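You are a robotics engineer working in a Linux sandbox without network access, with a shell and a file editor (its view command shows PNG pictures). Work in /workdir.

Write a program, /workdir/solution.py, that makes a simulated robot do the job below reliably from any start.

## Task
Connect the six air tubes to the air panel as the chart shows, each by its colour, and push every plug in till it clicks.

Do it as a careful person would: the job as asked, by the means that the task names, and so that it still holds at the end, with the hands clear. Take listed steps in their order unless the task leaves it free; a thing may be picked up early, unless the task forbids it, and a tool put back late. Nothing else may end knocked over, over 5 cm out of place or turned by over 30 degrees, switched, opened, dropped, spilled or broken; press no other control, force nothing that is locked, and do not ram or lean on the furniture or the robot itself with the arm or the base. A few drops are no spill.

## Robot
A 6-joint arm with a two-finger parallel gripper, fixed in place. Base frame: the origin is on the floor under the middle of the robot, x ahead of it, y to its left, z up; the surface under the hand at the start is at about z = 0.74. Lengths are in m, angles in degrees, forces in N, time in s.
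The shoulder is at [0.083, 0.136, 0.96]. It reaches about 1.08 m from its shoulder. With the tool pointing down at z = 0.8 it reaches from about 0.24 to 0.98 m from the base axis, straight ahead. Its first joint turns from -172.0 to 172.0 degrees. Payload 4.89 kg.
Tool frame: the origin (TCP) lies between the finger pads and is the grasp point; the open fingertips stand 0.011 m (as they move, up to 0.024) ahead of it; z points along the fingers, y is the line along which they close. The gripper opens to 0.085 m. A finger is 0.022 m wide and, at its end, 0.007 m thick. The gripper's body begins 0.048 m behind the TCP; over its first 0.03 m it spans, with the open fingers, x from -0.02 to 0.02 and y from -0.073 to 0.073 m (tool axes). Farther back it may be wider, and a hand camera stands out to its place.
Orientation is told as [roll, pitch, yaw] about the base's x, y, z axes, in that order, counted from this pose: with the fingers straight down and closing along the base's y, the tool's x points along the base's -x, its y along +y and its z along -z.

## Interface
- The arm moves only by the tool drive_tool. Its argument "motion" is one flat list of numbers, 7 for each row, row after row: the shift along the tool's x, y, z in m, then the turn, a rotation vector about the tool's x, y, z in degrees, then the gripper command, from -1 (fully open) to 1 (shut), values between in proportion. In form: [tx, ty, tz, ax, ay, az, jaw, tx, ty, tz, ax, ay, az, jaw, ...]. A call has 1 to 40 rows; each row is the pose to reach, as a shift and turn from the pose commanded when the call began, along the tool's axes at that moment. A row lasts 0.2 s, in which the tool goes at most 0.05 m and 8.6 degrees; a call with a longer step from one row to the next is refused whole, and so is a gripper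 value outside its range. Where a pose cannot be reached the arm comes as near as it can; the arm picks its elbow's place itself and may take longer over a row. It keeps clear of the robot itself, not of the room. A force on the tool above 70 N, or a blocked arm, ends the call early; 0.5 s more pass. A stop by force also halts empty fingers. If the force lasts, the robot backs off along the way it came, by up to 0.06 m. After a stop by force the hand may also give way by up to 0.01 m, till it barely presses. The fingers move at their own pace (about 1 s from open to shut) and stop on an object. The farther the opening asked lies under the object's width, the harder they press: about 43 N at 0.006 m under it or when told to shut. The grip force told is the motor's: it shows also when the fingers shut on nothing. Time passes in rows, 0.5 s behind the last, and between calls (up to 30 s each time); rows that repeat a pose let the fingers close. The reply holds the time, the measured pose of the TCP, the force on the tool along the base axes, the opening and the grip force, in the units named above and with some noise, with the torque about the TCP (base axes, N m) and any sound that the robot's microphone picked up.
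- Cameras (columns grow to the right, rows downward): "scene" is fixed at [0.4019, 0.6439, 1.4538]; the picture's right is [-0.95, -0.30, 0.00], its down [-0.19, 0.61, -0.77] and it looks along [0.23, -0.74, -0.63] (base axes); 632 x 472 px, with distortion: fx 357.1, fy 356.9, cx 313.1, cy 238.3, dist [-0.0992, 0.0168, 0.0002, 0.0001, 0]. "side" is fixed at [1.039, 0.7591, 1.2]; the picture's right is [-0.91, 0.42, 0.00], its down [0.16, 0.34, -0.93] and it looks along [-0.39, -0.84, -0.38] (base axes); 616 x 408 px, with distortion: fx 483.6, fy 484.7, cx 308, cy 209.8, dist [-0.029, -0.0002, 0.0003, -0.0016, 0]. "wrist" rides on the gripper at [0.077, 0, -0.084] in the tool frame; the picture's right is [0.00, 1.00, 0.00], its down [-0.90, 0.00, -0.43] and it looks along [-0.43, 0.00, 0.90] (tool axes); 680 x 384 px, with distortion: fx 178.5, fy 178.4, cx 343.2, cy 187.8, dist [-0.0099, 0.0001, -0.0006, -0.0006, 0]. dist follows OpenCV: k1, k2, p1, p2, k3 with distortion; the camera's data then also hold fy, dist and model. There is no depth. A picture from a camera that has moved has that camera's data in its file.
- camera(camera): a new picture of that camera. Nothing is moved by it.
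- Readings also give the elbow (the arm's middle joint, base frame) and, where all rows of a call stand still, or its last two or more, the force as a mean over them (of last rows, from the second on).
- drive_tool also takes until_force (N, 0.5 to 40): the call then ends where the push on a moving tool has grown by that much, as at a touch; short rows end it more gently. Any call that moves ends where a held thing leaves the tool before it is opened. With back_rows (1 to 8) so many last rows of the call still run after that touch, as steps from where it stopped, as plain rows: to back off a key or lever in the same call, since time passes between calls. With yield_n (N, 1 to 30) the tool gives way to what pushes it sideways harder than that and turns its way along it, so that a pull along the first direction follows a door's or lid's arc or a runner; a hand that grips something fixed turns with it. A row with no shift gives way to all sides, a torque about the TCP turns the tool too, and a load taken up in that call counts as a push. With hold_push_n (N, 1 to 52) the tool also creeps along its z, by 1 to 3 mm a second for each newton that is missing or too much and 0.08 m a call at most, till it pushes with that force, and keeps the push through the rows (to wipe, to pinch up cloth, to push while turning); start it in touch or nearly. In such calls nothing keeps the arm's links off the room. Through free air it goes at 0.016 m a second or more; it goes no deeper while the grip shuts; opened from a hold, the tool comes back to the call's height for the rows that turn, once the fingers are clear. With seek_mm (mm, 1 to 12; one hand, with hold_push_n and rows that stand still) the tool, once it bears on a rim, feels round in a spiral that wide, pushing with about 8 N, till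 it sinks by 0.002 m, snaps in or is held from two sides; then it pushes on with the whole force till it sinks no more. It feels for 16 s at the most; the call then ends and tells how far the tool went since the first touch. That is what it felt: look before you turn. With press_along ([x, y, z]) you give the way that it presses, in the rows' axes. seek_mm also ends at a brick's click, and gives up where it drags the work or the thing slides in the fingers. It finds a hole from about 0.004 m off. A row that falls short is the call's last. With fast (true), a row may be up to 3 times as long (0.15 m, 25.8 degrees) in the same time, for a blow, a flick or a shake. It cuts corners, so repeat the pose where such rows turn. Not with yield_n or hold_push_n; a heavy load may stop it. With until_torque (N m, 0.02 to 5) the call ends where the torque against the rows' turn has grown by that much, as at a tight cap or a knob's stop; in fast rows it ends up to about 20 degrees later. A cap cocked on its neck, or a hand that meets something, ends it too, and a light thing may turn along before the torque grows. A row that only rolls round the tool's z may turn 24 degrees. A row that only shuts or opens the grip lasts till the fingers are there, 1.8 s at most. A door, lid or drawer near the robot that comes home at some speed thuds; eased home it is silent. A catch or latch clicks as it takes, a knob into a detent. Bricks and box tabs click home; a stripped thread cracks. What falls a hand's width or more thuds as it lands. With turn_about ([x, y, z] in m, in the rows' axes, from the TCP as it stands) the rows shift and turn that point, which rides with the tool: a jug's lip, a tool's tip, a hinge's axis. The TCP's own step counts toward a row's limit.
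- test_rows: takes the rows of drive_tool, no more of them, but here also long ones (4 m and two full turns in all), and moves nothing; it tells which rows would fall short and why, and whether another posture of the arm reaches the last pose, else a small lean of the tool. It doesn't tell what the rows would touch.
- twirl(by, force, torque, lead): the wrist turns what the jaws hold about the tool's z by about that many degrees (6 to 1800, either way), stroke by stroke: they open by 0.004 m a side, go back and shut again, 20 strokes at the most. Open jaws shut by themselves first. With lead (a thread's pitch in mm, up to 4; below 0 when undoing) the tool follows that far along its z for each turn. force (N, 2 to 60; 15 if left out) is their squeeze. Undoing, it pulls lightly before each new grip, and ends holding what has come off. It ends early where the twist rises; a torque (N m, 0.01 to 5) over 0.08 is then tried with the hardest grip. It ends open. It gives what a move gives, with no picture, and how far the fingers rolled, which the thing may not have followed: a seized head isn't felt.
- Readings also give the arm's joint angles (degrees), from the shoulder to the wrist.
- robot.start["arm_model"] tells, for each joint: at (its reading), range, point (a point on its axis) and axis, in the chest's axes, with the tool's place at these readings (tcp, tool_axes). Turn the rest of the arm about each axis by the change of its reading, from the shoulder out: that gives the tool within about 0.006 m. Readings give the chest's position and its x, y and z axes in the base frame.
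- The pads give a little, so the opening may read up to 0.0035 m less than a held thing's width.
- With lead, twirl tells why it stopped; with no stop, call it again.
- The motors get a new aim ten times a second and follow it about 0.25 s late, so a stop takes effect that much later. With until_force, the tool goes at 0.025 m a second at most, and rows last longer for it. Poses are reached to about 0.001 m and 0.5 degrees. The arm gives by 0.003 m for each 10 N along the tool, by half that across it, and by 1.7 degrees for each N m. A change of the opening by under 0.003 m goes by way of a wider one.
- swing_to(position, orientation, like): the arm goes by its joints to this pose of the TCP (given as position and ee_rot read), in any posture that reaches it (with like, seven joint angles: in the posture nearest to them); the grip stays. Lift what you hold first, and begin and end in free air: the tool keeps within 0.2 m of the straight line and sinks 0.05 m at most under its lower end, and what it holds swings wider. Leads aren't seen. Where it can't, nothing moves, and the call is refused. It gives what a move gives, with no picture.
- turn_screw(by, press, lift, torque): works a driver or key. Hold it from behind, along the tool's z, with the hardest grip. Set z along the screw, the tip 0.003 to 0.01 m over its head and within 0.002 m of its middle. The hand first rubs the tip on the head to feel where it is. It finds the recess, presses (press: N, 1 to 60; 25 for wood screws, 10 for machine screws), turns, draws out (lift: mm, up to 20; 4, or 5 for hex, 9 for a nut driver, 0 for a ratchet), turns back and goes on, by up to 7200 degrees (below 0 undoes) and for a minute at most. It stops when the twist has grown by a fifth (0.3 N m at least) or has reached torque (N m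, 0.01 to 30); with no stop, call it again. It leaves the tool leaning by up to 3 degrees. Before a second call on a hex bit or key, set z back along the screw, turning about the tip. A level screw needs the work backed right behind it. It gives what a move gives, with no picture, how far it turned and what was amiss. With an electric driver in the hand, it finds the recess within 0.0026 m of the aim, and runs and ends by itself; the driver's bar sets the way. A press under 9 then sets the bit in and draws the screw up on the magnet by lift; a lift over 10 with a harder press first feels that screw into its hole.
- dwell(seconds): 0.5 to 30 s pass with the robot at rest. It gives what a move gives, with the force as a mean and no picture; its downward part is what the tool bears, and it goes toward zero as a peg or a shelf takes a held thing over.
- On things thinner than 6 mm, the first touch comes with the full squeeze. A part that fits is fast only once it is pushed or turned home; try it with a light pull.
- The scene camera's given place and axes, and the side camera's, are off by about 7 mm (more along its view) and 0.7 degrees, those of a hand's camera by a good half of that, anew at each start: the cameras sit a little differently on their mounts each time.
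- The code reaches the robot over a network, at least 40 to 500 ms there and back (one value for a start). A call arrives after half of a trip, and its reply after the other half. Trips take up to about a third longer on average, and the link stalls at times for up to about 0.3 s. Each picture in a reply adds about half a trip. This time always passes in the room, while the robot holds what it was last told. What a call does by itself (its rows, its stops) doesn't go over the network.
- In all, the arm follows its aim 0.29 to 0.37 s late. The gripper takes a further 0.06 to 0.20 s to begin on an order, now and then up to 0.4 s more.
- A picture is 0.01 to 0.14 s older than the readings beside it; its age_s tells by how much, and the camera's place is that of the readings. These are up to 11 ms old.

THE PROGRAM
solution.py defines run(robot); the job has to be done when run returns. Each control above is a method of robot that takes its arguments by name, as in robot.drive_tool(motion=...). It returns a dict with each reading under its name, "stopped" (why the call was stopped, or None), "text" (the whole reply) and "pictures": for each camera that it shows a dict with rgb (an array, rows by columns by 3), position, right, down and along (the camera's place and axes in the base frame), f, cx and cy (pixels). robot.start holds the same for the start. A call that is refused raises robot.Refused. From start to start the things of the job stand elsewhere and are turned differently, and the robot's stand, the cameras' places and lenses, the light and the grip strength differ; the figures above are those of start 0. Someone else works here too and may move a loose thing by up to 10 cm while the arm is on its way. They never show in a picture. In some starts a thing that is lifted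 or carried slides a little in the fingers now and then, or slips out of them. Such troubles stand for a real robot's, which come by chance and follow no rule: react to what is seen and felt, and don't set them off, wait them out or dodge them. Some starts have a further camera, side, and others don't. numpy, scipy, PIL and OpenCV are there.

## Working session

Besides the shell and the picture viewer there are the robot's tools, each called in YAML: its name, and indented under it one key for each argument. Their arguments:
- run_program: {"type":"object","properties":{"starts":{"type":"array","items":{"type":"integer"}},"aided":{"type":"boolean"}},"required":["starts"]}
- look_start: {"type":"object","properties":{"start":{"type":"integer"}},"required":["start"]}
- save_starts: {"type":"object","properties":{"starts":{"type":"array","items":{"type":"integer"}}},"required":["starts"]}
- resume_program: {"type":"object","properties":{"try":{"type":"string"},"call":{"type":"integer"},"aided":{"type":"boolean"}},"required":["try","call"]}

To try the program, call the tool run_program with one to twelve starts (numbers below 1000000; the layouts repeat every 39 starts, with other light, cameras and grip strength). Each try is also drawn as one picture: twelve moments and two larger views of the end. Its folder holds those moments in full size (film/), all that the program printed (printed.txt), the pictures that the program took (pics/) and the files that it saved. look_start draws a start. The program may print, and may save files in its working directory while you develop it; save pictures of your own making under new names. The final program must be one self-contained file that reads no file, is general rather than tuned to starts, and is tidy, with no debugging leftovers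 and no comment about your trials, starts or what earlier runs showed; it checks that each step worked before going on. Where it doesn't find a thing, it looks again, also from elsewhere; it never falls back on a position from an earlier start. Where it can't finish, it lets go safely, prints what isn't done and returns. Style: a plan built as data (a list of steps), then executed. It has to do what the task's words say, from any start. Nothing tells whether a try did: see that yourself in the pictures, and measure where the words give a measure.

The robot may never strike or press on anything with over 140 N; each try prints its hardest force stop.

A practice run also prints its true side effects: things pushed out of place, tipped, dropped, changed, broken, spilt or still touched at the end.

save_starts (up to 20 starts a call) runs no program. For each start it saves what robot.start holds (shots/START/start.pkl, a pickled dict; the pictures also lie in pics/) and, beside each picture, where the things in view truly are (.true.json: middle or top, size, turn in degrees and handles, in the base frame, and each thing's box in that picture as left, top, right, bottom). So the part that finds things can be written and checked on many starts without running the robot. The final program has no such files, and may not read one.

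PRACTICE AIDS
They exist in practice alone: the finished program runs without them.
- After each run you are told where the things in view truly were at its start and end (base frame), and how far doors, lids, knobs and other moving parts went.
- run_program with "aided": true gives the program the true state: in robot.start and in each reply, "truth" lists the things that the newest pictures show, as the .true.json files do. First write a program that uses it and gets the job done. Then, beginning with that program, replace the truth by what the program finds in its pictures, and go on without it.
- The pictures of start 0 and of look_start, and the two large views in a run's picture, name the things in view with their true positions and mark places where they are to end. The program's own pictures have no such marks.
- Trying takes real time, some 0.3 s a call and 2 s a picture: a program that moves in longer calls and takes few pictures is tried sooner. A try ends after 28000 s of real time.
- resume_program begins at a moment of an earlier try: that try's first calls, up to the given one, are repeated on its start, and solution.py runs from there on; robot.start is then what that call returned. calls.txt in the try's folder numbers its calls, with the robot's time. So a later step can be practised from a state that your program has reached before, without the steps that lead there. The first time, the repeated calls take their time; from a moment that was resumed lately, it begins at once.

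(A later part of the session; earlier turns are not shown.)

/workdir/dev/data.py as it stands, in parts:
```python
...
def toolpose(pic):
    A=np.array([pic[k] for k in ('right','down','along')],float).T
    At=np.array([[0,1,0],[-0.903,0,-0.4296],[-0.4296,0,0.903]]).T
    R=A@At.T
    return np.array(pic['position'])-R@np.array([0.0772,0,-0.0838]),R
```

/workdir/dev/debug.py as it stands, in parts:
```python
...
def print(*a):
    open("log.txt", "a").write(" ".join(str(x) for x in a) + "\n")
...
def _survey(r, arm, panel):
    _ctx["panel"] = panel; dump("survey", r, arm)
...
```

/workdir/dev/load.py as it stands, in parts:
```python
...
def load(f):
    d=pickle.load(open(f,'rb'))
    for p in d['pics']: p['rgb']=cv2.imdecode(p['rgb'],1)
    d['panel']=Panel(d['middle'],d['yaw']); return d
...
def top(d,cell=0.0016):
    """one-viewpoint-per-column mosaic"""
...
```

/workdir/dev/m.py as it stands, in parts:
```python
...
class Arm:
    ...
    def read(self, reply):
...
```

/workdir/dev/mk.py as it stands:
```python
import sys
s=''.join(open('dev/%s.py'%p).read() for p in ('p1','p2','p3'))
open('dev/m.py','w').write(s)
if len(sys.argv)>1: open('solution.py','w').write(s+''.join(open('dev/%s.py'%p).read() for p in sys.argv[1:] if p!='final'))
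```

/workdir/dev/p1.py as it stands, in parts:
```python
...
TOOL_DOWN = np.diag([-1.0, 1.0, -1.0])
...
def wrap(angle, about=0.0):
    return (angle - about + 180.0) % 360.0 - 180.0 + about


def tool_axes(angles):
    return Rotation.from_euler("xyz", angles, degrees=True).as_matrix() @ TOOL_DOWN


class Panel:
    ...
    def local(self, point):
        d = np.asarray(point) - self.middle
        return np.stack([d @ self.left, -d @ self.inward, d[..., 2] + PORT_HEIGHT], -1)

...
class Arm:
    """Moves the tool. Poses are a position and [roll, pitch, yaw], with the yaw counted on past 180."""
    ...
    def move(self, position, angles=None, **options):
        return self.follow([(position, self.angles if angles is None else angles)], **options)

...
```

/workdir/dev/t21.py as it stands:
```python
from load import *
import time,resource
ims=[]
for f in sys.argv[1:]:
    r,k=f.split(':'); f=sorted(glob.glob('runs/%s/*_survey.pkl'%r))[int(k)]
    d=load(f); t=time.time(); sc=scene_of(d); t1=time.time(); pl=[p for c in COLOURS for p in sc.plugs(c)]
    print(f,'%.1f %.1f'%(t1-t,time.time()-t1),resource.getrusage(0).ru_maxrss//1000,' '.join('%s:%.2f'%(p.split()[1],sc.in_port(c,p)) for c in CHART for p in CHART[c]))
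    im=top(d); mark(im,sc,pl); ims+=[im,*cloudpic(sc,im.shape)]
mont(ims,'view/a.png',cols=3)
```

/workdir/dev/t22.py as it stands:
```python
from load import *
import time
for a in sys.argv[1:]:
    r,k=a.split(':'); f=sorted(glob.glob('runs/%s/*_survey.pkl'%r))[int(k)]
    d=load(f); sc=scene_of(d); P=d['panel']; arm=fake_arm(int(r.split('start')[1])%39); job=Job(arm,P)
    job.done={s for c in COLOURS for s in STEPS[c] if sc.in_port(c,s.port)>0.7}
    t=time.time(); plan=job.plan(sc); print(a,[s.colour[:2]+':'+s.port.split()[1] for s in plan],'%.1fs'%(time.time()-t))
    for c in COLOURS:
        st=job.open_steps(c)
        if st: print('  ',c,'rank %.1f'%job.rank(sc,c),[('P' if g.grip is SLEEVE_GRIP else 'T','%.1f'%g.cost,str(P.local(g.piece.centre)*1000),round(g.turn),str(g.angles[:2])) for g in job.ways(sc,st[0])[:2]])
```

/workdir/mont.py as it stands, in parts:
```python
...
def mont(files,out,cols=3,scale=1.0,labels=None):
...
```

```bash
cd /workdir; python3 dev/mk.py debug; python3 -c "import ast;ast.parse(open('solution.py').read())"; python3 -m pyflakes dev/m.py 2>/dev/null | head
```

```text
(no output)
```

run_program:
  starts: [0,1,3,10]

```text
start 0: the program ran to its end; ended at 1316 s after 666 calls; force stops 0; side effects: none; picture: runs/013_start0/film.png
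truly, at the start (base frame, m): black air tube middle [0.683, 0.093, 0.743]; black plug middle [0.844, 0.246, 0.747], turned -52.0 degrees; black plug middle [0.523, -0.059, 0.747], turned 135.0 degrees; blue air tube middle [0.724, -0.091, 0.744]; blue plug middle [0.904, 0.029, 0.747], turned -53.0 degrees; blue plug middle [0.532, -0.193, 0.747], turned 121.0 degrees; white air tube middle [0.661, -0.25, 0.776]; white plug middle [0.83, -0.246, 0.805], turned 87.0 degrees; white plug middle [0.496, -0.286, 0.748], turned -76.0 degrees; red air tube middle [0.766, -0.069, 0.748]; red plug middle [0.851, 0.06, 0.747], turned 147.0 degrees; red plug middle [0.691, -0.205, 0.747], turned -29.0 degrees; green air tube middle [0.799, 0.04, 0.743]; green plug middle [0.951, 0.195, 0.747], turned -46.0 degrees; green plug middle [0.647, -0.116, 0.747], turned -48.0 degrees; yellow air tube middle [0.639, -0.048, 0.743]
truly, at the end (base frame, m): black air tube middle [0.829, 0.074, 0.762]; black plug middle [0.825, -0.079, 0.776], turned 45.0 degrees; black plug middle [0.976, 0.071, 0.776], turned -135.0 degrees; blue air tube middle [0.772, 0.016, 0.766]; blue plug middle [0.921, 0.016, 0.776], turned 177.0 degrees; blue plug middle [0.776, -0.129, 0.776], turned -128.0 degrees; white air tube middle [0.778, -0.001, 0.777]; white plug middle [0.882, -0.023, 0.776], turned 44.0 degrees; white plug middle [0.8, -0.104, 0.776], turned 46.0 degrees; red air tube middle [0.618, -0.171, 0.769]; red plug middle [0.645, -0.26, 0.776], turned 46.0 degrees; red plug middle [0.702, -0.203, 0.776], turned 44.0 degrees; green air tube middle [0.607, -0.148, 0.767]; green plug middle [0.751, -0.154, 0.776], turned -138.0 degrees; green plug middle [0.606, -0.298, 0.776], turned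 -133.0 degrees; yellow air tube middle [0.557, -0.19, 0.761]
All twelve plugs clicked in. rounds 13 1131 s

start 1: the program ran to its end; ended at 1135 s after 540 calls; force stops 0; side effects: none; picture: runs/013_start1/film.png
truly, at the start (base frame, m): black air tube middle [0.718, 0.049, 0.749]; black plug middle [0.909, 0.159, 0.747], turned 124.0 degrees; black plug middle [0.519, -0.049, 0.747], turned -68.0 degrees; blue air tube middle [0.583, -0.138, 0.743]; blue plug middle [0.739, 0.013, 0.747], turned -45.0 degrees; blue plug middle [0.426, -0.289, 0.747], turned -47.0 degrees; white air tube middle [0.628, -0.198, 0.744]; white plug middle [0.755, -0.081, 0.747], turned 137.0 degrees; white plug middle [0.501, -0.315, 0.747], turned -55.0 degrees; red air tube middle [0.748, -0.104, 0.744]; red plug middle [0.842, 0.02, 0.747], turned 146.0 degrees; red plug middle [0.654, -0.226, 0.747], turned -39.0 degrees; green air tube middle [0.677, -0.094, 0.743]; green plug middle [0.823, 0.067, 0.747], turned -44.0 degrees; green plug middle [0.534, -0.259, 0.747], turned 140.0 degrees; yellow air tube middle [0.567, -0.109, 0.743]
truly, at the end (base frame, m): black air tube middle [0.755, -0.002, 0.763]; black plug middle [0.905, 0.0, 0.776], turned 46.0 degrees; black plug middle [0.754, -0.15, 0.776], turned 46.0 degrees; blue air tube middle [0.7, -0.055, 0.764]; blue plug middle [0.705, -0.2, 0.776], turned 39.0 degrees; blue plug middle [0.85, -0.055, 0.776], turned -135.0 degrees; white air tube middle [0.712, -0.067, 0.764]; white plug middle [0.73, -0.175, 0.776], turned 72.0 degrees; white plug middle [0.811, -0.093, 0.776], turned 37.0 degrees; red air tube middle [0.54, -0.247, 0.773]; red plug middle [0.574, -0.331,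 0.776], turned -141.0 degrees; red plug middle [0.631, -0.274, 0.776], turned 37.0 degrees; green air tube middle [0.538, -0.22, 0.761]; green plug middle [0.536, -0.369, 0.776], turned 49.0 degrees; green plug middle [0.68, -0.224, 0.776], turned -16.0 degrees; yellow air tube middle [0.486, -0.262, 0.758]
All twelve plugs clicked in. rounds 12 1010 s

start 3: the program ran to its end; ended at 2613 s after 1316 calls; force stops 0; side effects: none; picture: runs/013_start3/film.png
truly, at the start (base frame, m): black air tube middle [0.565, -0.438, 0.746]; black plug middle [0.77, -0.521, 0.747], turned 71.0 degrees; black plug middle [0.355, -0.369, 0.747], turned -107.0 degrees; blue air tube middle [0.47, -0.571, 0.743]; blue plug middle [0.687, -0.563, 0.747], turned -89.0 degrees; blue plug middle [0.252, -0.576, 0.747], turned -93.0 degrees; white air tube middle [0.317, -0.54, 0.744]; white plug middle [0.49, -0.546, 0.747], turned 91.0 degrees; white plug middle [0.146, -0.522, 0.747], turned -98.0 degrees; red air tube middle [0.479, -0.501, 0.744]; red plug middle [0.634, -0.499, 0.747], turned 93.0 degrees; red plug middle [0.324, -0.502, 0.747], turned -91.0 degrees; green air tube middle [0.528, -0.456, 0.743]; green plug middle [0.745, -0.453, 0.747], turned 93.0 degrees; green plug middle [0.31, -0.458, 0.747], turned 92.0 degrees; yellow air tube middle [0.451, -0.419, 0.748]
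truly, at the end (base frame, m): black air tube middle [0.638, -0.484, 0.762]; black plug middle [0.527, -0.59, 0.776], turned -1.0 degrees; black plug middle [0.74, -0.59, 0.776], turned 3.0 degrees; blue air tube middle [0.556, -0.484, 0.766]; blue plug middle [0.662, -0.59, 0.776], turned 2.0 degrees; blue plug middle [0.458, -0.589, 0.776], turned 171.0 degrees; white air tube middle [0.554, -0.501, 0.768]; white plug middle [0.608, -0.59, 0.776], turned 9.0 degrees; white plug middle [0.492, -0.59, 0.776], turned 0.0 degrees; red air tube middle [0.307, -0.507, 0.764]; red plug middle [0.272, -0.59, 0.776], turned 53.0 degrees; red plug middle [0.352, -0.59, 0.776], turned 8.0 degrees; green air tube middle [0.317, -0.485, 0.775]; green plug middle [0.217, -0.59, 0.776], turned -179.0 degrees; green plug middle [0.422, -0.59, 0.776], turned -178.0 degrees; yellow air tube middle [0.256, -0.426, 0.754]
Not done: yellow to EJECTOR AIR. rounds 36 1953 s

start 10: the program ran to its end; ended at 1252 s after 610 calls; force stops 0; side effects: none; picture: runs/013_start10/film.png
truly, at the start (base frame, m): black air tube middle [0.809, 0.122, 0.746]; black plug middle [0.989, 0.25, 0.747], turned -51.0 degrees; black plug middle [0.614, 0.021, 0.746], turned 123.0 degrees; blue air tube middle [0.657, -0.213, 0.746]; blue plug middle [0.839, -0.095, 0.748], turned -84.0 degrees; blue plug middle [0.499, -0.359, 0.747], turned 141.0 degrees; white air tube middle [0.776, -0.119, 0.744]; white plug middle [0.91, -0.011, 0.747], turned 130.0 degrees; white plug middle [0.642, -0.228, 0.747], turned -51.0 degrees; red air tube middle [0.893, 0.028, 0.744]; red plug middle [1.005, 0.135, 0.747], turned 137.0 degrees; red plug middle [0.773, -0.07, 0.747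], turned -53.0 degrees; green air tube middle [0.756, -0.042, 0.743]; green plug middle [0.929, 0.09, 0.747], turned -55.0 degrees; green plug middle [0.589, -0.181, 0.747], turned -49.0 degrees; yellow air tube middle [0.678, -0.044, 0.743]
truly, at the end (base frame, m): black air tube middle [0.901, 0.077, 0.779]; black plug middle [1.046, 0.071, 0.776], turned 47.0 degrees; black plug middle [0.896, -0.079, 0.776], turned 40.0 degrees; blue air tube middle [0.842, 0.015, 0.764]; blue plug middle [0.847, -0.129, 0.776], turned -134.0 degrees; blue plug middle [0.991, 0.016, 0.775], turned -141.0 degrees; white air tube middle [0.848, -0.003, 0.769]; white plug middle [0.871, -0.105, 0.776], turned -134.0 degrees; white plug middle [0.953, -0.023, 0.776], turned -135.0 degrees; red air tube middle [0.694, -0.166, 0.77]; red plug middle [0.772, -0.203, 0.776], turned -143.0 degrees; red plug middle [0.716, -0.26, 0.776], turned -135.0 degrees; green air tube middle [0.678, -0.148, 0.768]; green plug middle [0.677, -0.299, 0.776], turned 52.0 degrees; green plug middle [0.822, -0.154, 0.776], turned 23.0 degrees; yellow air tube middle [0.629, -0.189, 0.758]
All twelve plugs clicked in. rounds 14 1117 s
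```

```bash
cd /workdir; cat runs/013_start0/log.txt | cut -c1-190; echo; cat runs/013_start3/log.txt | cut -c1-190 | head -75
```

```text
01 black REGULATOR OUT call 37 next ['white', 'blue', 'yellow', 'green', 'red'] 
   pick plug [-111.6  238.2    6.2] fit 1.01 turn -91 pitch -2.0 cost 0.0 rp [0. 0.] open 22.0 [-5.   0.  17.5]
   push True [-0.9 10.7  0.7] roll 7 w 14.2
03 black VALVE P call 81 next ['blue', 'white', 'red', 'green', 'yellow'] 
   pick plug [-45.   77.8   6.3] fit 1.04 turn -66 pitch 2.8 cost 6.4 rp [-10.   0.] open 18.5 [-1.   0.  19.7]
   push False [-0.6 18.7  2.1] roll -2 w 13.8
   regrip
   push True [-1.2 13.9  3.3] roll 1 w 13.4
05 white VALVE A call 126 next ['blue', 'yellow', 'green', 'red'] 
   pick plug [-290.7   96.5    8.6] fit 0.85 turn -117 pitch 30.1 cost 0.0 rp [ 0.  30.1] open 22.0 [-5.   0.  17.5]
   push False [-1.1 19.6 -3.6] roll -0 w 13.9
   regrip
   push True [-1.5 10.9  3.7] roll 1 w 13.9
07 white PRESS UP call 174 next ['blue', 'red', 'green', 'yellow'] 
   pick plug [209.1 295.2  -5.1] fit 1.12 turn 132 pitch 15.4 cost 35.6 rp [-28.   15.4] open 18.5 [-1.   0.  17.5]
   push True [-0.6 11.   0.9] roll -1 w 13.4
10 red FLAP FOLD call 222 next ['blue', 'yellow', 'green'] 
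   pick plug [201.   89.8   7. ] fit 1.04 turn 100 pitch 0.5 cost 0.4 rp [0. 0.] open 18.5 [-1.   0.  17.5]
   push True [-1.  11.5  0.4] roll -0 w 13.8
13 red VALVE E call 273 next ['blue', 'green', 'yellow'] 
   pick plug [ 75.7 110.4  28.7] fit 1.05 turn 85 pitch -3.6 cost 1.1 rp [ 0.  -3.6] open 18.5 [-1.   0.  17.5]
   push True [-0.9 11.7 -0.1] roll -0 w 13.7
16 yellow VALVE D call 321 next ['blue', 'green'] 
   pick plug [-258.9  154.8    8.1] fit 1.00 turn -87 pitch -1.9 cost 0.1 rp [0. 0.] open 22.0 [-5.   0.  17.5]
   push True [-1.3 12.7  0.6] roll 1 w 14.1
19 yellow EJECTOR AIR call 373 next ['blue', 'green'] 
   pick plug [-412.2  185.1    7.6] fit 1.01 turn -81 pitch -1.2 cost 0.0 rp [0. 0.] open 22.0 [-5.   0.  17.5]
   push True [-0.9 13.   1.2] roll -0 w 13.6
22 green VALVE C call 421 next ['blue'] 
   pick plug [369.1 118.5   6.3] fit 1.01 turn 80 pitch -0.1 cost 0.7 rp [0. 0.] open 22.0 [-5.   0.  17.5]
   push True [-0.8  9.4  0.5] roll -1 w 14.0
25 green FLAP BACK call 474 next ['blue'] 
   pick TUBE [ -7.7 250.9  13.8] fit 1.00 turn -185 pitch 21.3 cost 11.0 rp [  0.  -21.3] open 20.0 [ 0.  0. 14.]
   hold [ 0.5  0.  15.7] width 4.1
   set down [-167.   149.5   10.4]
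27 green FLAP BACK call 512 next ['blue'] 
   pick plug [-312.2  263.9    6.4] fit 1.06 turn -105 pitch -3.8 cost 0.9 rp [ 0.  -3.8] open 22.0 [-5.   0.  17.7]
   push False [-1.  16.7  3. ] roll -0 w 13.6
   regrip
   push True [-1.1 12.4  1. ] roll -2 w 13.6
30 blue PRESS DOWN call 565 next [] 
   pick plug [233.9 134.4   7. ] fit 1.03 turn 91 pitch -0.9 cost 0.5 rp [0. 0.] open 22.0 [-5.   0.  17.5]
   push True [-1.  11.6  0.4] roll 1 w 13.9
33 blue VALVE B call 617 next [] 
   pick plug [-92.6 226.5   7. ] fit 1.01 turn -95 pitch -0.9 cost 0.2 rp [0. 0.] open 22.0 [-5.   0.  17.5]
   push True [-1.1 12.8  0.8] roll -1 w 13.6
All twelve plugs clicked in.

01 black REGULATOR OUT call 37 next ['blue', 'yellow', 'green', 'red', 'white'] 
   pick plug [-83.2 229.5   5.3] fit 0.94 turn -108 pitch -3.3 cost 0.3 rp [0. 0.] open 22.0 [-5.   0.  17.5]
   push True [ 0.4 11.3  0.8] roll -1 w 13.7
03 black VALVE P call 81 next ['blue', 'white', 'red', 'green', 'yellow'] 
   pick plug [-48.3  90.4   7. ] fit 0.98 turn -71 pitch -0.2 cost 17.4 rp [-10.   0.] open 18.5 [-9.   0.  19.7]
   hold [-8.   0.  22.6] width 13.6
   push True [ 0.8 12.1 -1.5] roll 1 w 13.7
05 blue PRESS DOWN call 121 next ['yellow', 'green', 'red', 'white'] 
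   pick plug [243.5  37.3   7.2] fit 1.06 turn 93 pitch -0.0 cost 1.8 rp [-10.   0.] open 22.0 [-5.  0. 20.]
   push True [ 0.6 13.9  0.1] roll 1 w 13.7
07 blue VALVE B call 165 next ['white', 'red', 'green', 'yellow'] 
   pick plug [-114.3   83.2    8.1] fit 1.03 turn -66 pitch 3.7 cost 18.2 rp [-10.    3.7] open 18.5 [-1.   0.  19.2]
     ! call 176 ['pick', 'pick'] stopped in row 11: the force on the tool changed by as much as was asked; t | heard None F [1.  0.5 1. ] [-113.1   77.8   34.3]
VALVE B: the fingers, 0 mm apart, don't hold the blue tube as meant
09 blue VALVE B call 200 next ['white', 'red', 'green', 'yellow'] 
   pick plug [-113.8   84.4    8.2] fit 1.04 turn -66 pitch 3.8 cost 9.2 rp [-10.    3.8] open 18.5 [-1.   0.  19.1]
     ! call 211 ['pick', 'pick'] stopped in row 10: the force on the tool changed by as much as was asked; t | heard None F [ 0.3 -0.6  0.7] [-112.3   79.2   33.5]
   hold [-0.9  0.  26.8] width 12.3
     ! call 216 ['insert', 'push'] stopped in row 3: the held thing left the tool; the commanded pose is now t | heard None F [-0.4 -0.2  0. ] [17.1 16.3 62.2]
   push False [-0.3 15.5  0.7] roll 0 w 0.0
VALVE B: the fingers, 0 mm apart, don't hold the blue tube as meant
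11 blue VALVE B call 240 next ['white', 'red', 'green', 'yellow'] 
   pick plug [-45.5  43.8   7.4] fit 1.01 turn -27 pitch 1.5 cost 1.7 rp [0. 0.] open 22.5 [-1.   0.  17.5]
   push True [ 0.8 12.7  0.6] roll -0 w 13.4
13 yellow VALVE D call 280 next ['red', 'green', 'white'] 
   pick plug [-221.6  159.4    7. ] fit 0.97 turn -95 pitch -0.8 cost 0.0 rp [0. 0.] open 22.0 [-5.   0.  17.5]
   push True [ 0.7 11.6  0.6] roll 0 w 13.9
15 yellow EJECTOR AIR call 324 next ['white', 'red', 'green'] 
   pick TUBE [-107.2  252.2   12.9] fit 1.00 turn -168 pitch 20.7 cost 11.0 rp [  0.  -20.7] open 20.0 [ 0.   0.  14.3]
   hold [ 1.1  0.  16. ] width 4.7
   set down [-207.4  155.1    9.4]
16 yellow EJECTOR AIR call 354 next ['white', 'red', 'green'] 
   pick plug [-413.9   75.3   10.2] fit 1.01 turn -62 pitch 8.9 cost 2.9 rp [18.   8.9] open 22.0 [-5.   0.  19.9]
EJECTOR AIR: the way down to the yellow tube is barred
18 yellow EJECTOR AIR call 387 next ['white', 'red', 'green'] 
   pick plug [-413.9   75.8    8.3] fit 1.05 turn -61 pitch 2.1 cost 38.8 rp [10.  0.] open 18.5 [-1.   0.  19.7]
EJECTOR AIR: the way down to the yellow tube is barred
20 yellow EJECTOR AIR call 420 next ['white', 'red', 'green'] 
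   pick TUBE [-389.    90.9    7.3] fit 1.00 turn -59 pitch -6.1 cost 11.6 rp [ 0.  -6.1] open 20.0 [ 0.   0.  17.7]
   hold [ 0.2  0.  19.5] width 10.7
   set down [-248.5  243.4    7.8]
21 yellow EJECTOR AIR call 450 next ['white', 'red', 'green'] 
   pick TUBE [-59.4 248.3  16.3] fit 1.00 turn -181 pitch 22.7 cost 11.0 rp [  0.  -22.7] open 20.0 [ 0.  0. 14.]
   hold [ 0.4  0.  14.5] width 5.4
   set down [-200.5  149.5   11.5]
22 yellow EJECTOR AIR call 480 next ['white', 'red', 'green'] 
   pick TUBE [-396.3   91.3   10.7] fit 1.00 turn -61 pitch -15.5 cost 11.5 rp [  0.  -15.5] open 20.0 [ 0.   0.  15.9]
   hold [-1.3  0.  18. ] width 10.4
     ! call 487 ['set_down'] stopped in row 11: the force on the tool changed by as much as was asked; t | heard None F [-0.3 -0.1  2. ] [-279.1  190.5   30.2]
   set down [-280.3  190.    12.1]
23 yellow EJECTOR AIR call 510 next ['green', 'red', 'white'] 
   pick TUBE [-84.1 256.7  12.9] fit 1.00 turn -175 pitch 25.8 cost 11.0 rp [  0.  -25.8] open 20.0 [ 0.   0.  14.9]
   hold [ 0.2  0.  16.7] width 4.9
   set down [-199.5  168.     8.8]
24 red FLAP FOLD call 540 next ['white', 'green', 'yellow'] 
   pick plug [190.4 100.6   6.4] fit 0.99 turn 91 pitch -2.5 cost 0.7 rp [0. 0.] open 22.0 [-5.   0.  17.5]
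   push True [ 0.6 14.3  0.1] roll 0 w 13.9
26 red VALVE E call 583 next ['white', 'green', 'yellow'] 
   pick plug [ 60.3 137.   18.6] fit 1.02 turn 89 pitch 2.6 cost 0.6 rp [0.  2.6] open 18.5 [-1.   0.  17.5]
   push False [ 0.6 16.4  4.6] roll 0 w 13.6
   regrip
   push True [ 0.8 15.7 -0.6] roll 0 w 13.5
28 white VALVE A call 628 next ['green', 'yellow'] 
   pick plug [-294.4   76.4    6.9] fit 1.04 turn -93 pitch -0.5 cost 0.3 rp [0. 0.] open 22.0 [-5.   0.  17.5]
   push True [ 0.4 12.8 -0.3] roll -1 w 13.6
30 white PRESS UP call 671 next ['green', 'yellow'] 
   pick plug [284.9 203.8   7.4] fit 0.89 turn 96 pitch -0.8 cost 28.9 rp [10.  0.] open 18.5 [-1.   0.  19.7]
     ! call 682 ['pick', 'pick'] stopped in row 10: the force on the tool changed by as much as was asked; t | heard None F [ 0.1 -0.5  1.3] [284.9 198.1  35.5]
PRESS UP: the fingers, 0 mm apart, don't hold the white tube as meant
32 white PRESS UP call 706 next ['green', 'yellow'] 
   pick plug [215.2 201.7   7.9] fit 0.70 turn 106 pitch 6.1 cost 5.6 rp [18.   6.1] open 18.5 [-9.   0.  21.1]
PRESS UP: the fingers, 5 mm apart, don't hold the white tube as meant
34 white PRESS UP call 741 next ['green', 'yellow'] 
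   pick plug [278.5 222.1   7.5] fit 0.87 turn 108 pitch 6.5 cost 32.4 rp [18.   6.5] open 18.5 [-5.   0.  21.6]
     ! call 752 ['pick', 'pick'] stopped in row 12: the force on the tool changed by as much as was asked; t | heard None F [-0.2 -1.   1.1] [278.2 213.2  34.2]
```

View /workdir/runs/013_start0/film.png

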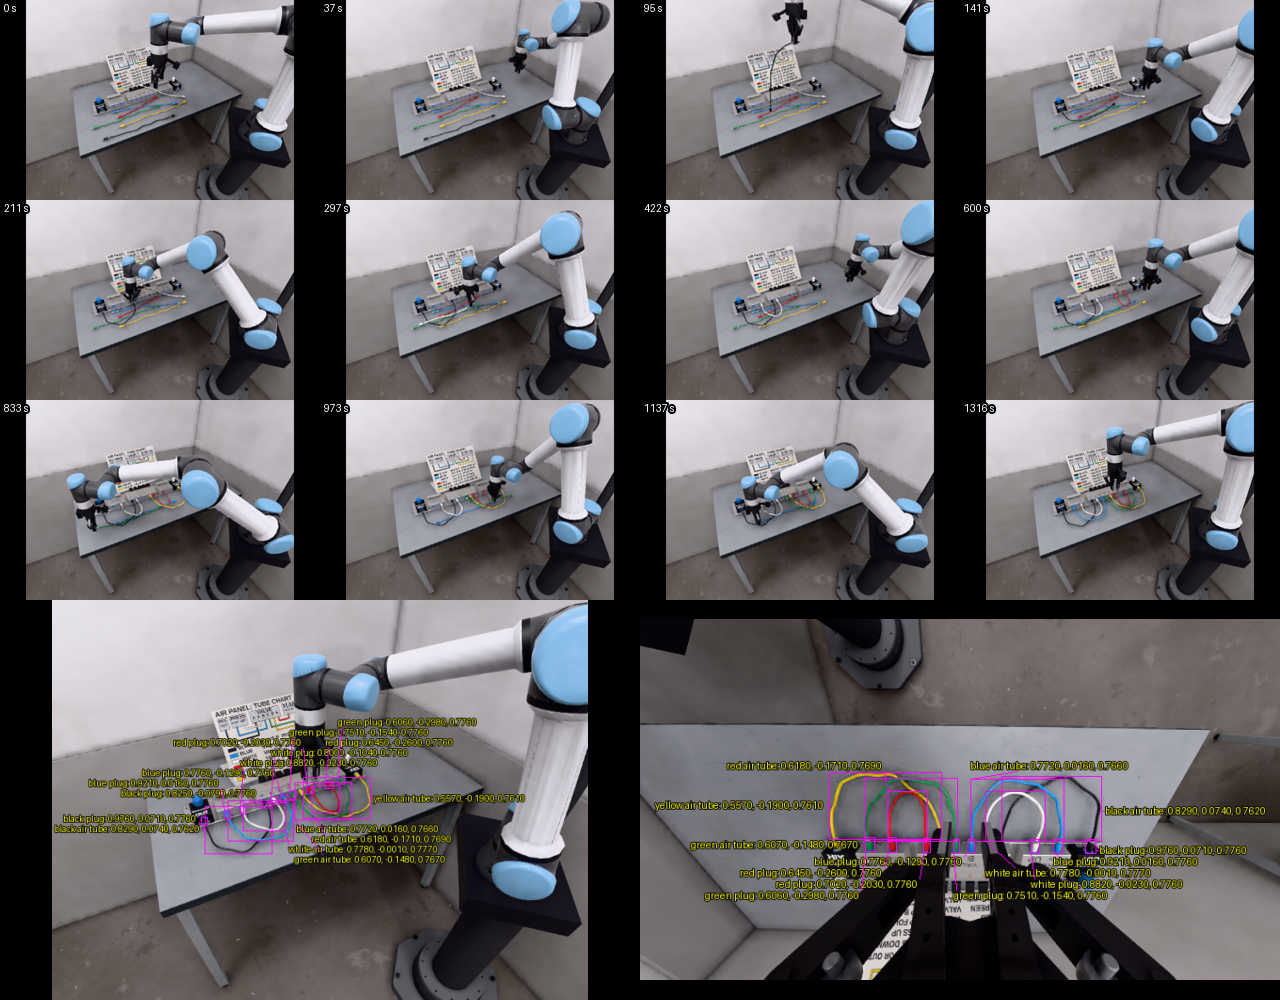

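```bash
cd /workdir; cat runs/013_start3/log.txt | cut -c1-170 | tail -n +76; for r in 1 10; do echo; grep -vE "^[0-9]+ |push True" runs/013_start$r/log.txt | cut -c1-150; done
```

```text
PRESS UP: the fingers, 0 mm apart, don't hold the white tube as meant
36 white PRESS UP call 776 next ['green', 'yellow'] 
   pick plug [276.4 226.2   9.9] fit 0.88 turn 109 pitch 2.7 cost 23.1 rp [28.   2.7] open 18.5 [-5.   0.  21.7]
   hold [-6.2  0.  24.2] width 12.2
     ! call 789 ['connect', 'carry'] stopped in row 11: the held thing left the tool; the commanded pose is now  | heard thud F [ 0.1  0.2 -0.5] [254.6 193.5  98.9]
PRESS UP: the fingers, 0 mm apart, don't hold the white tube as meant
38 white PRESS UP call 812 next ['green', 'yellow'] 
   pick plug [258.4 249.9   7. ] fit 0.88 turn 112 pitch -0.8 cost 32.8 rp [10.  0.] open 18.5 [-9.   0.  19.7]
     ! call 823 ['pick', 'pick'] stopped in row 9: the force on the tool changed by as much as was asked; th | heard None F [-0.3  0.4  1.2] [252.6 241.9  35.8]
PRESS UP: the fingers, 0 mm apart, don't hold the white tube as meant
40 white PRESS UP call 847 next ['green', 'yellow'] 
PRESS UP: the white plug isn't there to be taken
42 white PRESS UP call 878 next ['green', 'yellow'] 
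   pick TUBE [194.9 227.4   6.2] fit 1.00 turn 117 pitch -0.4 cost 12.3 rp [ 0.  -0.4] open 14.0 [ 0.   0.  17.8]
     ! call 881 ['pick', 'pick'] stopped in row 12: the force on the tool changed by as much as was asked; t | heard None F [0.  0.  1.3] [193.9 227.6  29.9]
   hold [-0.7  0.  24.7] width 5.5
   set down [199.9 190.3   2.6]
43 green VALVE C call 907 next ['white', 'yellow'] 
   pick plug [253.4 288.1   1. ] fit 1.04 turn 117 pitch 3.6 cost 20.8 rp [-28.    3.6] open 18.5 [-1.   0.  17.5]
     ! call 918 ['pick', 'pick'] stopped in row 9: the force on the tool changed by as much as was asked; th | heard None F [2.  1.4 2.7] [249.  299.6  27.9]
     ! call 919 ['pick', 'grip'] stopped in row 1: the held thing left the tool; the commanded pose is now t | heard None F [0.3 0.6 1.6] [247.9 301.   27. ]
VALVE C: the fingers, 0 mm apart, don't hold the green tube as meant
45 green VALVE C call 942 next ['white', 'yellow'] 
   pick TUBE [-100.6  154.4    3.4] fit 1.00 turn -75 pitch -1.7 cost 12.5 rp [0. 0.] open 14.0 [ 0.   0.  20.9]
   hold [-0.4  0.  23. ] width 5.2
     ! call 947 ['lift_out', 'carry']  | heard thud F [-0.5  0.5 -0.9] [ -4.3 135.9 496.6]
   set down [-351.1  101.     3.4]
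46 green VALVE C call 974 next ['white', 'yellow'] 
   pick plug [-403.   101.9    6.5] fit 1.03 turn -89 pitch 0.8 cost 1.4 rp [0. 0.] open 22.0 [-5.   0.  17.5]
   push True [ 0.5 10.9  0.6] roll -0 w 13.7
48 green FLAP BACK call 1018 next ['white', 'yellow'] 
   pick TUBE [-49.5 186.4  34.4] fit 1.00 turn -163 pitch 10.3 cost 13.4 rp [  0.  -10.3] open 14.0 [ 0.  0. 14.]
   hold [ 1.1  0.  13.5] width 4.8
   set down [-125.4  118.9   11.5]
49 green FLAP BACK call 1047 next ['white', 'yellow'] 
   pick plug [-339.8  200.5    7.5] fit 1.06 turn -90 pitch 1.0 cost 11.1 rp [10.  0.] open 18.5 [-1.   0.  19.7]
FLAP BACK: the way down to the green tube is barred
51 green FLAP BACK call 1080 next ['white', 'yellow'] 
   pick plug [-339.9  200.5    7.7] fit 1.06 turn -91 pitch 1.2 cost 16.2 rp [10.  0.] open 18.5 [-1.   0.  19.7]
   push True [ 0.7 12.1  0.4] roll 0 w 14.2
53 white PRESS UP call 1120 next ['yellow'] 
   pick plug [ 63.5 342.5 -31.3] fit 1.15 turn 178 pitch 32.7 cost 0.0 rp [ 0.  32.7] open 22.0 [-5.   0.  17.5]
   push True [ 0.7 11.4  0.4] roll 0 w 13.5
55 yellow EJECTOR AIR call 1160 next [] 
   pick TUBE [-73.2 254.3  12.5] fit 1.00 turn -177 pitch 23.1 cost 11.0 rp [  0.  -23.1] open 20.0 [ 0.  0. 15.]
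   hold [ 0.4  0.  16.8] width 5.3
   set down [-190.8  181.5    8.1]
56 yellow EJECTOR AIR call 1189 next [] 
   pick plug [-399.6  227.6    6.8] fit 1.02 turn -100 pitch -2.1 cost 71.3 rp [0. 0.] open 22.5 [-1.   0.  17.5]
EJECTOR AIR: the way down to the yellow tube is barred
58 yellow EJECTOR AIR call 1222 next [] 
   pick plug [-400.   227.2    7. ] fit 1.02 turn -100 pitch -1.0 cost 74.9 rp [0. 0.] open 22.5 [-1.   0.  17.5]
EJECTOR AIR: the way down to the yellow tube is barred
60 yellow EJECTOR AIR call 1255 next [] 
   pick TUBE [-373.   227.5    6.8] fit 1.00 turn -88 pitch -11.1 cost 12.6 rp [  0.  -11.1] open 20.0 [ 0.   0.  19.1]
   hold [ 0.5  0.  20.8] width 10.4
     ! call 1262 ['set_down'] stopped in row 6: the force on the tool changed by as much as was asked; th | heard None F [0.3 0.1 0.3] [-371.5  221.5   28.3]
   set down [-372.7  221.4    7.5]
61 yellow EJECTOR AIR call 1285 next [] 
   pick TUBE [-383.2  220.7    8.4] fit 1.00 turn -86 pitch -14.8 cost 12.1 rp [  0.  -14.8] open 20.0 [ 0.   0.  18.2]
     ! call 1292 ['set_down'] stopped in row 6: the force on the tool changed by as much as was asked; th | heard None F [-0.5  0.6 -0.1] [-380.2  216.2   31.2]
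   set down [-382.4  215.9   11.3]
Not done: yellow to EJECTOR AIR.

   pick plug [413.3 119.9   5. ] fit 1.01 turn 78 pitch -1.7 cost 0.0 rp [0. 0.] open 22.0 [-5.   0.  17.5]
   pick plug [-50.2  84.3   7.5] fit 0.96 turn -69 pitch 1.6 cost 11.2 rp [-10.   0.] open 18.5 [-1.   0.  19.7]
   pick plug [266.2  68.4   7. ] fit 1.04 turn 98 pitch -0.1 cost 0.7 rp [0. 0.] open 18.5 [-1.   0.  17.5]
   pick plug [ 53.8 135.   11.8] fit 1.01 turn 77 pitch 4.2 cost 0.8 rp [0.  4.2] open 18.5 [-1.   0.  17.5]
   pick plug [-248.1  201.9    7.1] fit 1.01 turn -105 pitch -1.8 cost 0.6 rp [0. 0.] open 22.0 [-5.   0.  17.5]
   pick plug [-419.5  172.2    7. ] fit 1.02 turn -81 pitch 0.4 cost 0.0 rp [0. 0.] open 22.0 [-5.   0.  17.5]
   pick plug [-241.4  144.3    7.3] fit 1.02 turn -91 pitch -0.6 cost 0.0 rp [0. 0.] open 22.0 [-5.   0.  17.5]
   pick plug [-139.4   67.4   16. ] fit 1.03 turn -69 pitch 21.5 cost 4.5 rp [-10.   21.5] open 18.5 [-9.   0.  17.5]
   pick plug [133.9  58.6   7.3] fit 0.96 turn 86 pitch -0.2 cost 0.5 rp [0. 0.] open 22.0 [-5.   0.  17.5]
   pick plug [267.3 255.1   7.3] fit 1.05 turn 126 pitch 1.4 cost 0.1 rp [0. 0.] open 22.0 [-5.   0.  17.5]
   pick plug [-154.8   89.5    6.6] fit 1.03 turn -85 pitch -1.6 cost 0.7 rp [0. 0.] open 22.0 [-5.   0.  17.5]
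   pick plug [-332.2  225.6    6.5] fit 1.04 turn -100 pitch -0.9 cost 0.4 rp [0. 0.] open 22.0 [-5.   0.  17.5]
All twelve plugs clicked in.

   pick plug [179.3 261.6   5.8] fit 1.03 turn 114 pitch -1.5 cost 0.4 rp [0. 0.] open 18.5 [-1.   0.  17.5]
   pick plug [-431.4   75.     7.9] fit 1.01 turn -67 pitch 1.8 cost 0.0 rp [0. 0.] open 22.0 [-5.   0.  17.5]
   pick plug [-388.6  114.     7. ] fit 1.03 turn -93 pitch -1.5 cost 0.0 rp [0. 0.] open 22.0 [-5.   0.  17.5]
   pick plug [-129.8  104.6    9.3] fit 1.02 turn -78 pitch 17.5 cost 0.0 rp [ 0.  17.5] open 22.0 [-5.   0.  17.5]
   pick plug [143.6  69.    7.4] fit 1.04 turn 75 pitch 1.0 cost 0.0 rp [0. 0.] open 22.0 [-5.   0.  17.5]
   hold [-4.5  0.  20.1] width 14.1
   pick plug [ 69.1 336.  -37.9] fit 1.10 turn 174 pitch 39.4 cost 0.0 rp [ 0.  39.4] open 22.0 [-5.   0.  17.5]
   pick plug [386.3 174.8   5.1] fit 1.05 turn 92 pitch 0.2 cost 1.8 rp [  0. -12.] open 22.0 [-5.   0.  20.2]
   pick plug [-44.5 136.1  11.1] fit 0.92 turn -76 pitch 2.6 cost 0.6 rp [10.   2.6] open 22.0 [-5.   0.  17.5]
   pick plug [-197.2  157.3    6.7] fit 1.03 turn -94 pitch -2.0 cost 0.1 rp [0. 0.] open 18.5 [-5.   0.  17.5]
   pick TUBE [-12.9 248.1  13.1] fit 1.00 turn -178 pitch 19.2 cost 11.4 rp [  0.  -19.2] open 20.0 [ 0.  0. 14.]
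   hold [-0.1  0.  15.6] width 4.9
   set down [-166.6  150.6   10.3]
   pick plug [-330.1  224.8    6.7] fit 1.03 turn -96 pitch -1.5 cost 0.0 rp [0. 0.] open 22.0 [-5.   0.  17.5]
   pick TUBE [261.6  85.    3.7] fit 1.00 turn 93 pitch -1.1 cost 13.8 rp [0. 0.] open 20.0 [ 0.   0.  20.9]
   hold [ 0.1  0.  22.4] width 4.9
     ! call 501 ['lift_out', 'carry'] stopped in row 13: the force on the tool changed by as much as was asked; t | heard None F [ 1.4 -0.2 -4.1] [217
FLAP FOLD: the red tube is caught
   set down [262.   70.2   6.2]
   pick plug [ 42.2 185.3   9. ] fit 1.01 turn -122 pitch 13.4 cost 0.5 rp [ 0.  13.4] open 22.0 [-5.   0.  17.5]
   pick plug [ 74.6 121.5  10.4] fit 0.97 turn 114 pitch 25.8 cost 3.0 rp [10.  25.8] open 18.5 [-1.   0.  18.5]
All twelve plugs clicked in.
```

```bash
cd /workdir; cat > dev/seq.py <<'E'
from load import *
fs=sorted(glob.glob('runs/%s/*_survey.pkl'%sys.argv[1]))
if len(sys.argv)>2: fs=[f for f in fs if str(int(f.split('/')[-1].split('_')[0])) in sys.argv[2:]]
mont([top(load(f)) for f in fs],'view/a.png',cols=3,labels=[f.split('/')[-1][:3] for f in fs])
E
python3 dev/seq.py 013_start3 3 5 7 9 11 13 15 16 20 21 22 23 24 30 32
```

```text
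(no output)
```

View /workdir/view/a.png

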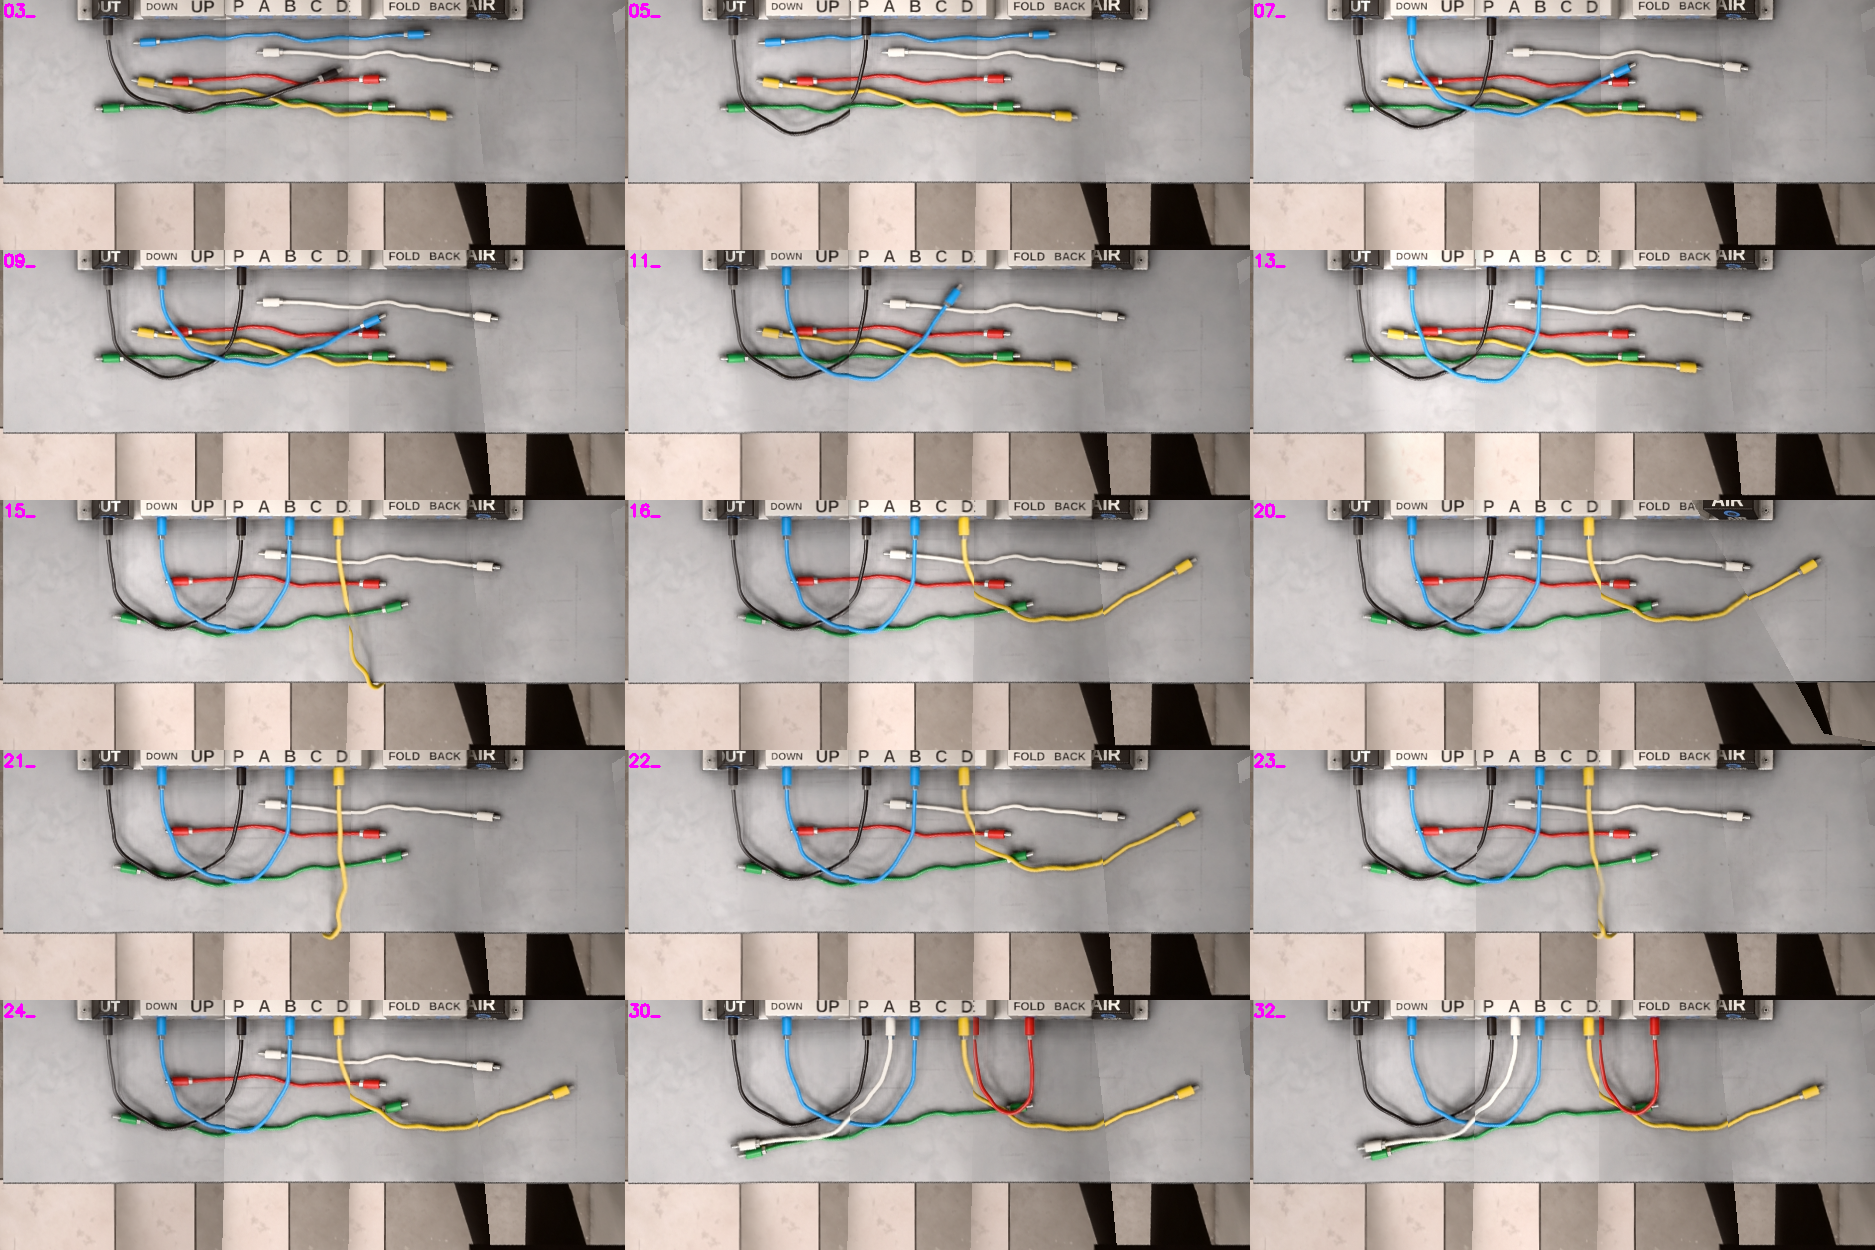

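```bash
cd /workdir; cat > dev/t23.py <<'E'
from load import *
for n in sys.argv[2:]:
    f=glob.glob('runs/%s/%02d_*.pkl'%(sys.argv[1],int(n)))[0]; d=load(f); P=d['panel']; print(f,'yaw %.1f'%P.yaw, d['spot'] is not None and P.local(d['spot'])*1000)
    for p in d['pics']:
        t,R=toolpose(p); a=Rotation.from_matrix(R@TOOL_DOWN).as_euler('xyz',degrees=True)
        print('  ',P.local(t)*1000,a[:2],'%.0f'%wrap(a[2]-P.yaw),'base',t*1000)
E
python3 dev/t23.py 013_start3 17 19 20 57; sed -n 376,390p runs/013_start3/calls.txt; ls runs/013_start3 | grep -v pkl
```

```text
runs/013_start3/17_near.pkl yaw -90.0 [-412.9   74.6   15.6]
   [-361.7   24.9  115.5] [-0.2  0. ] -65 base [  77.8 -575.1  854.9]
   [-431.5   27.6  115.5] [-0.1  0. ] -65 base [   7.9 -572.4  854.8]
   [-431.2   27.5  115.4] [-0.2  0. ] -65 base [   8.2 -572.5  854.8]
   [-408.4   76.7  115.6] [-0.1 -0. ] -66 base [  31.  -523.3  854.9]
runs/013_start3/19_near.pkl yaw -90.0 [-414.3   76.2    6.6]
   [-356.2   22.6  115.8] [-0.1  0.1] -60 base [  83.2 -577.4  855.1]
   [-434.2   23.7  114.8] [-0.1  0.2] -60 base [   5.3 -576.3  854.2]
   [-434.2   23.8  114.9] [-0.1  0.2] -60 base [   5.3 -576.2  854.2]
   [-434.2   23.8  114.9] [-0.1  0.2] -60 base [   5.3 -576.2  854.2]
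runs/013_start3/20_survey.pkl yaw -90.0 False
   [-434.2   23.8  114.8] [-0.1  0.2] -60 base [   5.3 -576.2  854.2]
   [-434.2   23.8  114.9] [-0.1  0.2] -60 base [   5.3 -576.2  854.2]
   [-251.7   29.5  164.4] [-0.1 -0.1] -90 base [ 187.7 -570.5  903.8]
   [-50.1  29.4 167. ] [-0.1 -0.1] -90 base [ 389.3 -570.6  906.4]
   [149.5  30.7 164.9] [0.3 0.2] -90 base [ 588.9 -569.3  904.2]
   [316.4  52.8 167.1] [-0.2 -0.3] -90 base [ 755.8 -547.2  906.5]
   [379.1 199.4 184.8] [ 0.1 -4.4] 0 base [ 818.5 -400.6  924.2]
   [180.2 198.9 185.3] [ 0.  -3.9] 0 base [ 619.7 -401.   924.7]
   [-20.5 201.  184.2] [-0.2 -4. ] -0 base [ 418.9 -399.   923.6]
   [-222.7  197.6  184.5] [-0.2 -4.1] 0 base [ 216.7 -402.3  923.9]
runs/013_start3/57_near.pkl yaw -90.0 [-399.7  228.4    5.5]
   [-382.5  142.   114. ] [-0.   0.1] -90 base [  56.9 -458.   853.3]
   [-412.6  164.9  114.2] [-0.   0.1] -90 base [  26.8 -435.1  853.5]
   [-412.5  164.8  114.2] [-0.1  0.1] -90 base [  26.9 -435.2  853.5]
   [-412.5  164.8  114.2] [-0.1  0.1] -90 base [  26.9 -435.2  853.5]
376 766.1 s drive_tool
377 766.4 s camera
378 768.8 s drive_tool
379 769.0 s camera
380 773.1 s drive_tool
381 773.3 s camera
382 775.8 s drive_tool
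383 776.0 s camera
384 778.6 s drive_tool
385 778.9 s camera
386 781.3 s drive_tool
387 781.5 s camera
388 785.9 s drive_tool
389 786.1 s camera
390 787.8 s drive_tool
calls.txt
film
film.png
log.txt
pics
printed.txt
solution.py
```

```bash
cd /workdir; python3 dev/t23.py 013_start3 1 16 | cut -c1-90; cat > dev/expC.py <<'E'


def run(robot):
    arm = Arm(robot)
    print(robot.start["text"][:600] if "text" in robot.start else list(robot.start))
    def go(p, a):
        arm.move(np.array(p), np.array(a, float), rest=2)
        print("->", p, a, "got", arm.position, arm.angles.round(0), arm.last["joint angles"], "elbow", arm.last["elbow"], "\n   ", arm.stopped, "|", [l for l in arm.last["text"].splitlines() if ":" not in l[:22] or len(l) > 70])
    def test(p, a):
        turn = Rotation.from_matrix(arm.axes.T @ tool_axes(a)).as_rotvec(degrees=True)
        r = robot.test_rows(motion=[float(v) for v in (*((np.array(p) - arm.position) @ arm.axes), *turn, 0)])
        print("test", p, a, {k: v for k, v in r.items() if k != "pictures"})
    read = arm.read
    def keep(r): arm.last = r; read(r)
    arm.read = keep
    go([0.3, -0.45, 0.95], [0, 0, -90])
    test([0.1, -0.5, 0.9], [0, 0, -150])
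    test([-0.1, -0.55, 0.86], [0, 0, -150])
    test([-0.1, -0.35, 0.86], [0, 0, -90])
    go([0.1, -0.5, 0.9], [0, 0, -150])
    go([-0.1, -0.55, 0.86], [0, 0, -150])
    go([0.1, -0.5, 0.9], [0, 0, -150])
    go([0.1, -0.5, 0.9], [0, 0, -150])
    go([0.3, -0.4, 0.9], [0, 0, -90])
    go([0.0, -0.35, 0.9], [0, 0, -90])
    go([0.3, -0.4, 0.9], [0, 0, -90])
    go([0.95, -0.4, 0.9], [0, 0, -90])
    go([0.6, -0.4, 0.9], [0, 0, -90])
E
python3 dev/mk.py expC
```

```text
runs/013_start3/01_survey.pkl yaw -90.0 False
   [-19.6 198.4 185.4] [-0.2 -3.9] 0 base [ 419.8 -401.6  924.8]
   [-221.4  201.5  184.8] [-0.2 -3.9] 0 base [ 218.1 -398.5  924.2]
   [-348.5  200.9  187.3] [-0.1 -4. ] -0 base [  91.  -399.1  926.6]
   [-442.4   40.   167.1] [ 0.  -0.4] -84 base [  -2.9 -560.   906.4]
   [-251.9   30.1  167.4] [-0.1 -0.3] -90 base [ 187.5 -569.9  906.8]
   [-48.7  29.5 166.2] [0.3 0.3] -90 base [ 390.7 -570.5  905.5]
   [146.7  31.7 166.3] [ 0.1 -0.1] -90 base [ 586.1 -568.3  905.6]
   [316.5  49.4 165.5] [-0.4 -0.3] -90 base [ 755.9 -550.6  904.9]
   [379.9 200.3 183.7] [ 0. -4.] -0 base [ 819.4 -399.7  923. ]
   [180.9 199.3 185.6] [ 0. -4.] -0 base [ 620.3 -400.7  924.9]
runs/013_start3/16_survey.pkl yaw -90.0 False
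   [-222.3  200.2  184.9] [-0.2 -3.9] 0 base [ 217.1 -399.8  924.2]
   [-348.9  200.5  183.2] [ 0.1 -3.9] 0 base [  90.5 -399.5  922.5]
   [-445.6   42.7  167.6] [-0.1 -0.5] -84 base [  -6.2 -557.3  906.9]
   [-250.1   29.8  165.3] [0.2 0. ] -90 base [ 189.3 -570.2  904.7]
   [-51.3  30.8 166.9] [0.2 0. ] -90 base [ 388.1 -569.2  906.3]
   [146.6  29.1 165.2] [-0.4 -0.3] -90 base [ 586.1 -570.9  904.5]
   [318.1  54.9 166.8] [ 0.1 -0.2] -90 base [ 757.5 -545.1  906.1]
   [379.2 197.7 185.3] [ 0.2 -4. ] -0 base [ 818.6 -402.3  924.6]
   [180.6 199.3 186.1] [ 0.  -4.1] -0 base [ 620.1 -400.7  925.5]
   [-21.8 199.1 184.4] [-0.2 -4.1] 0 base [ 417.6 -400.9  923.7]
```

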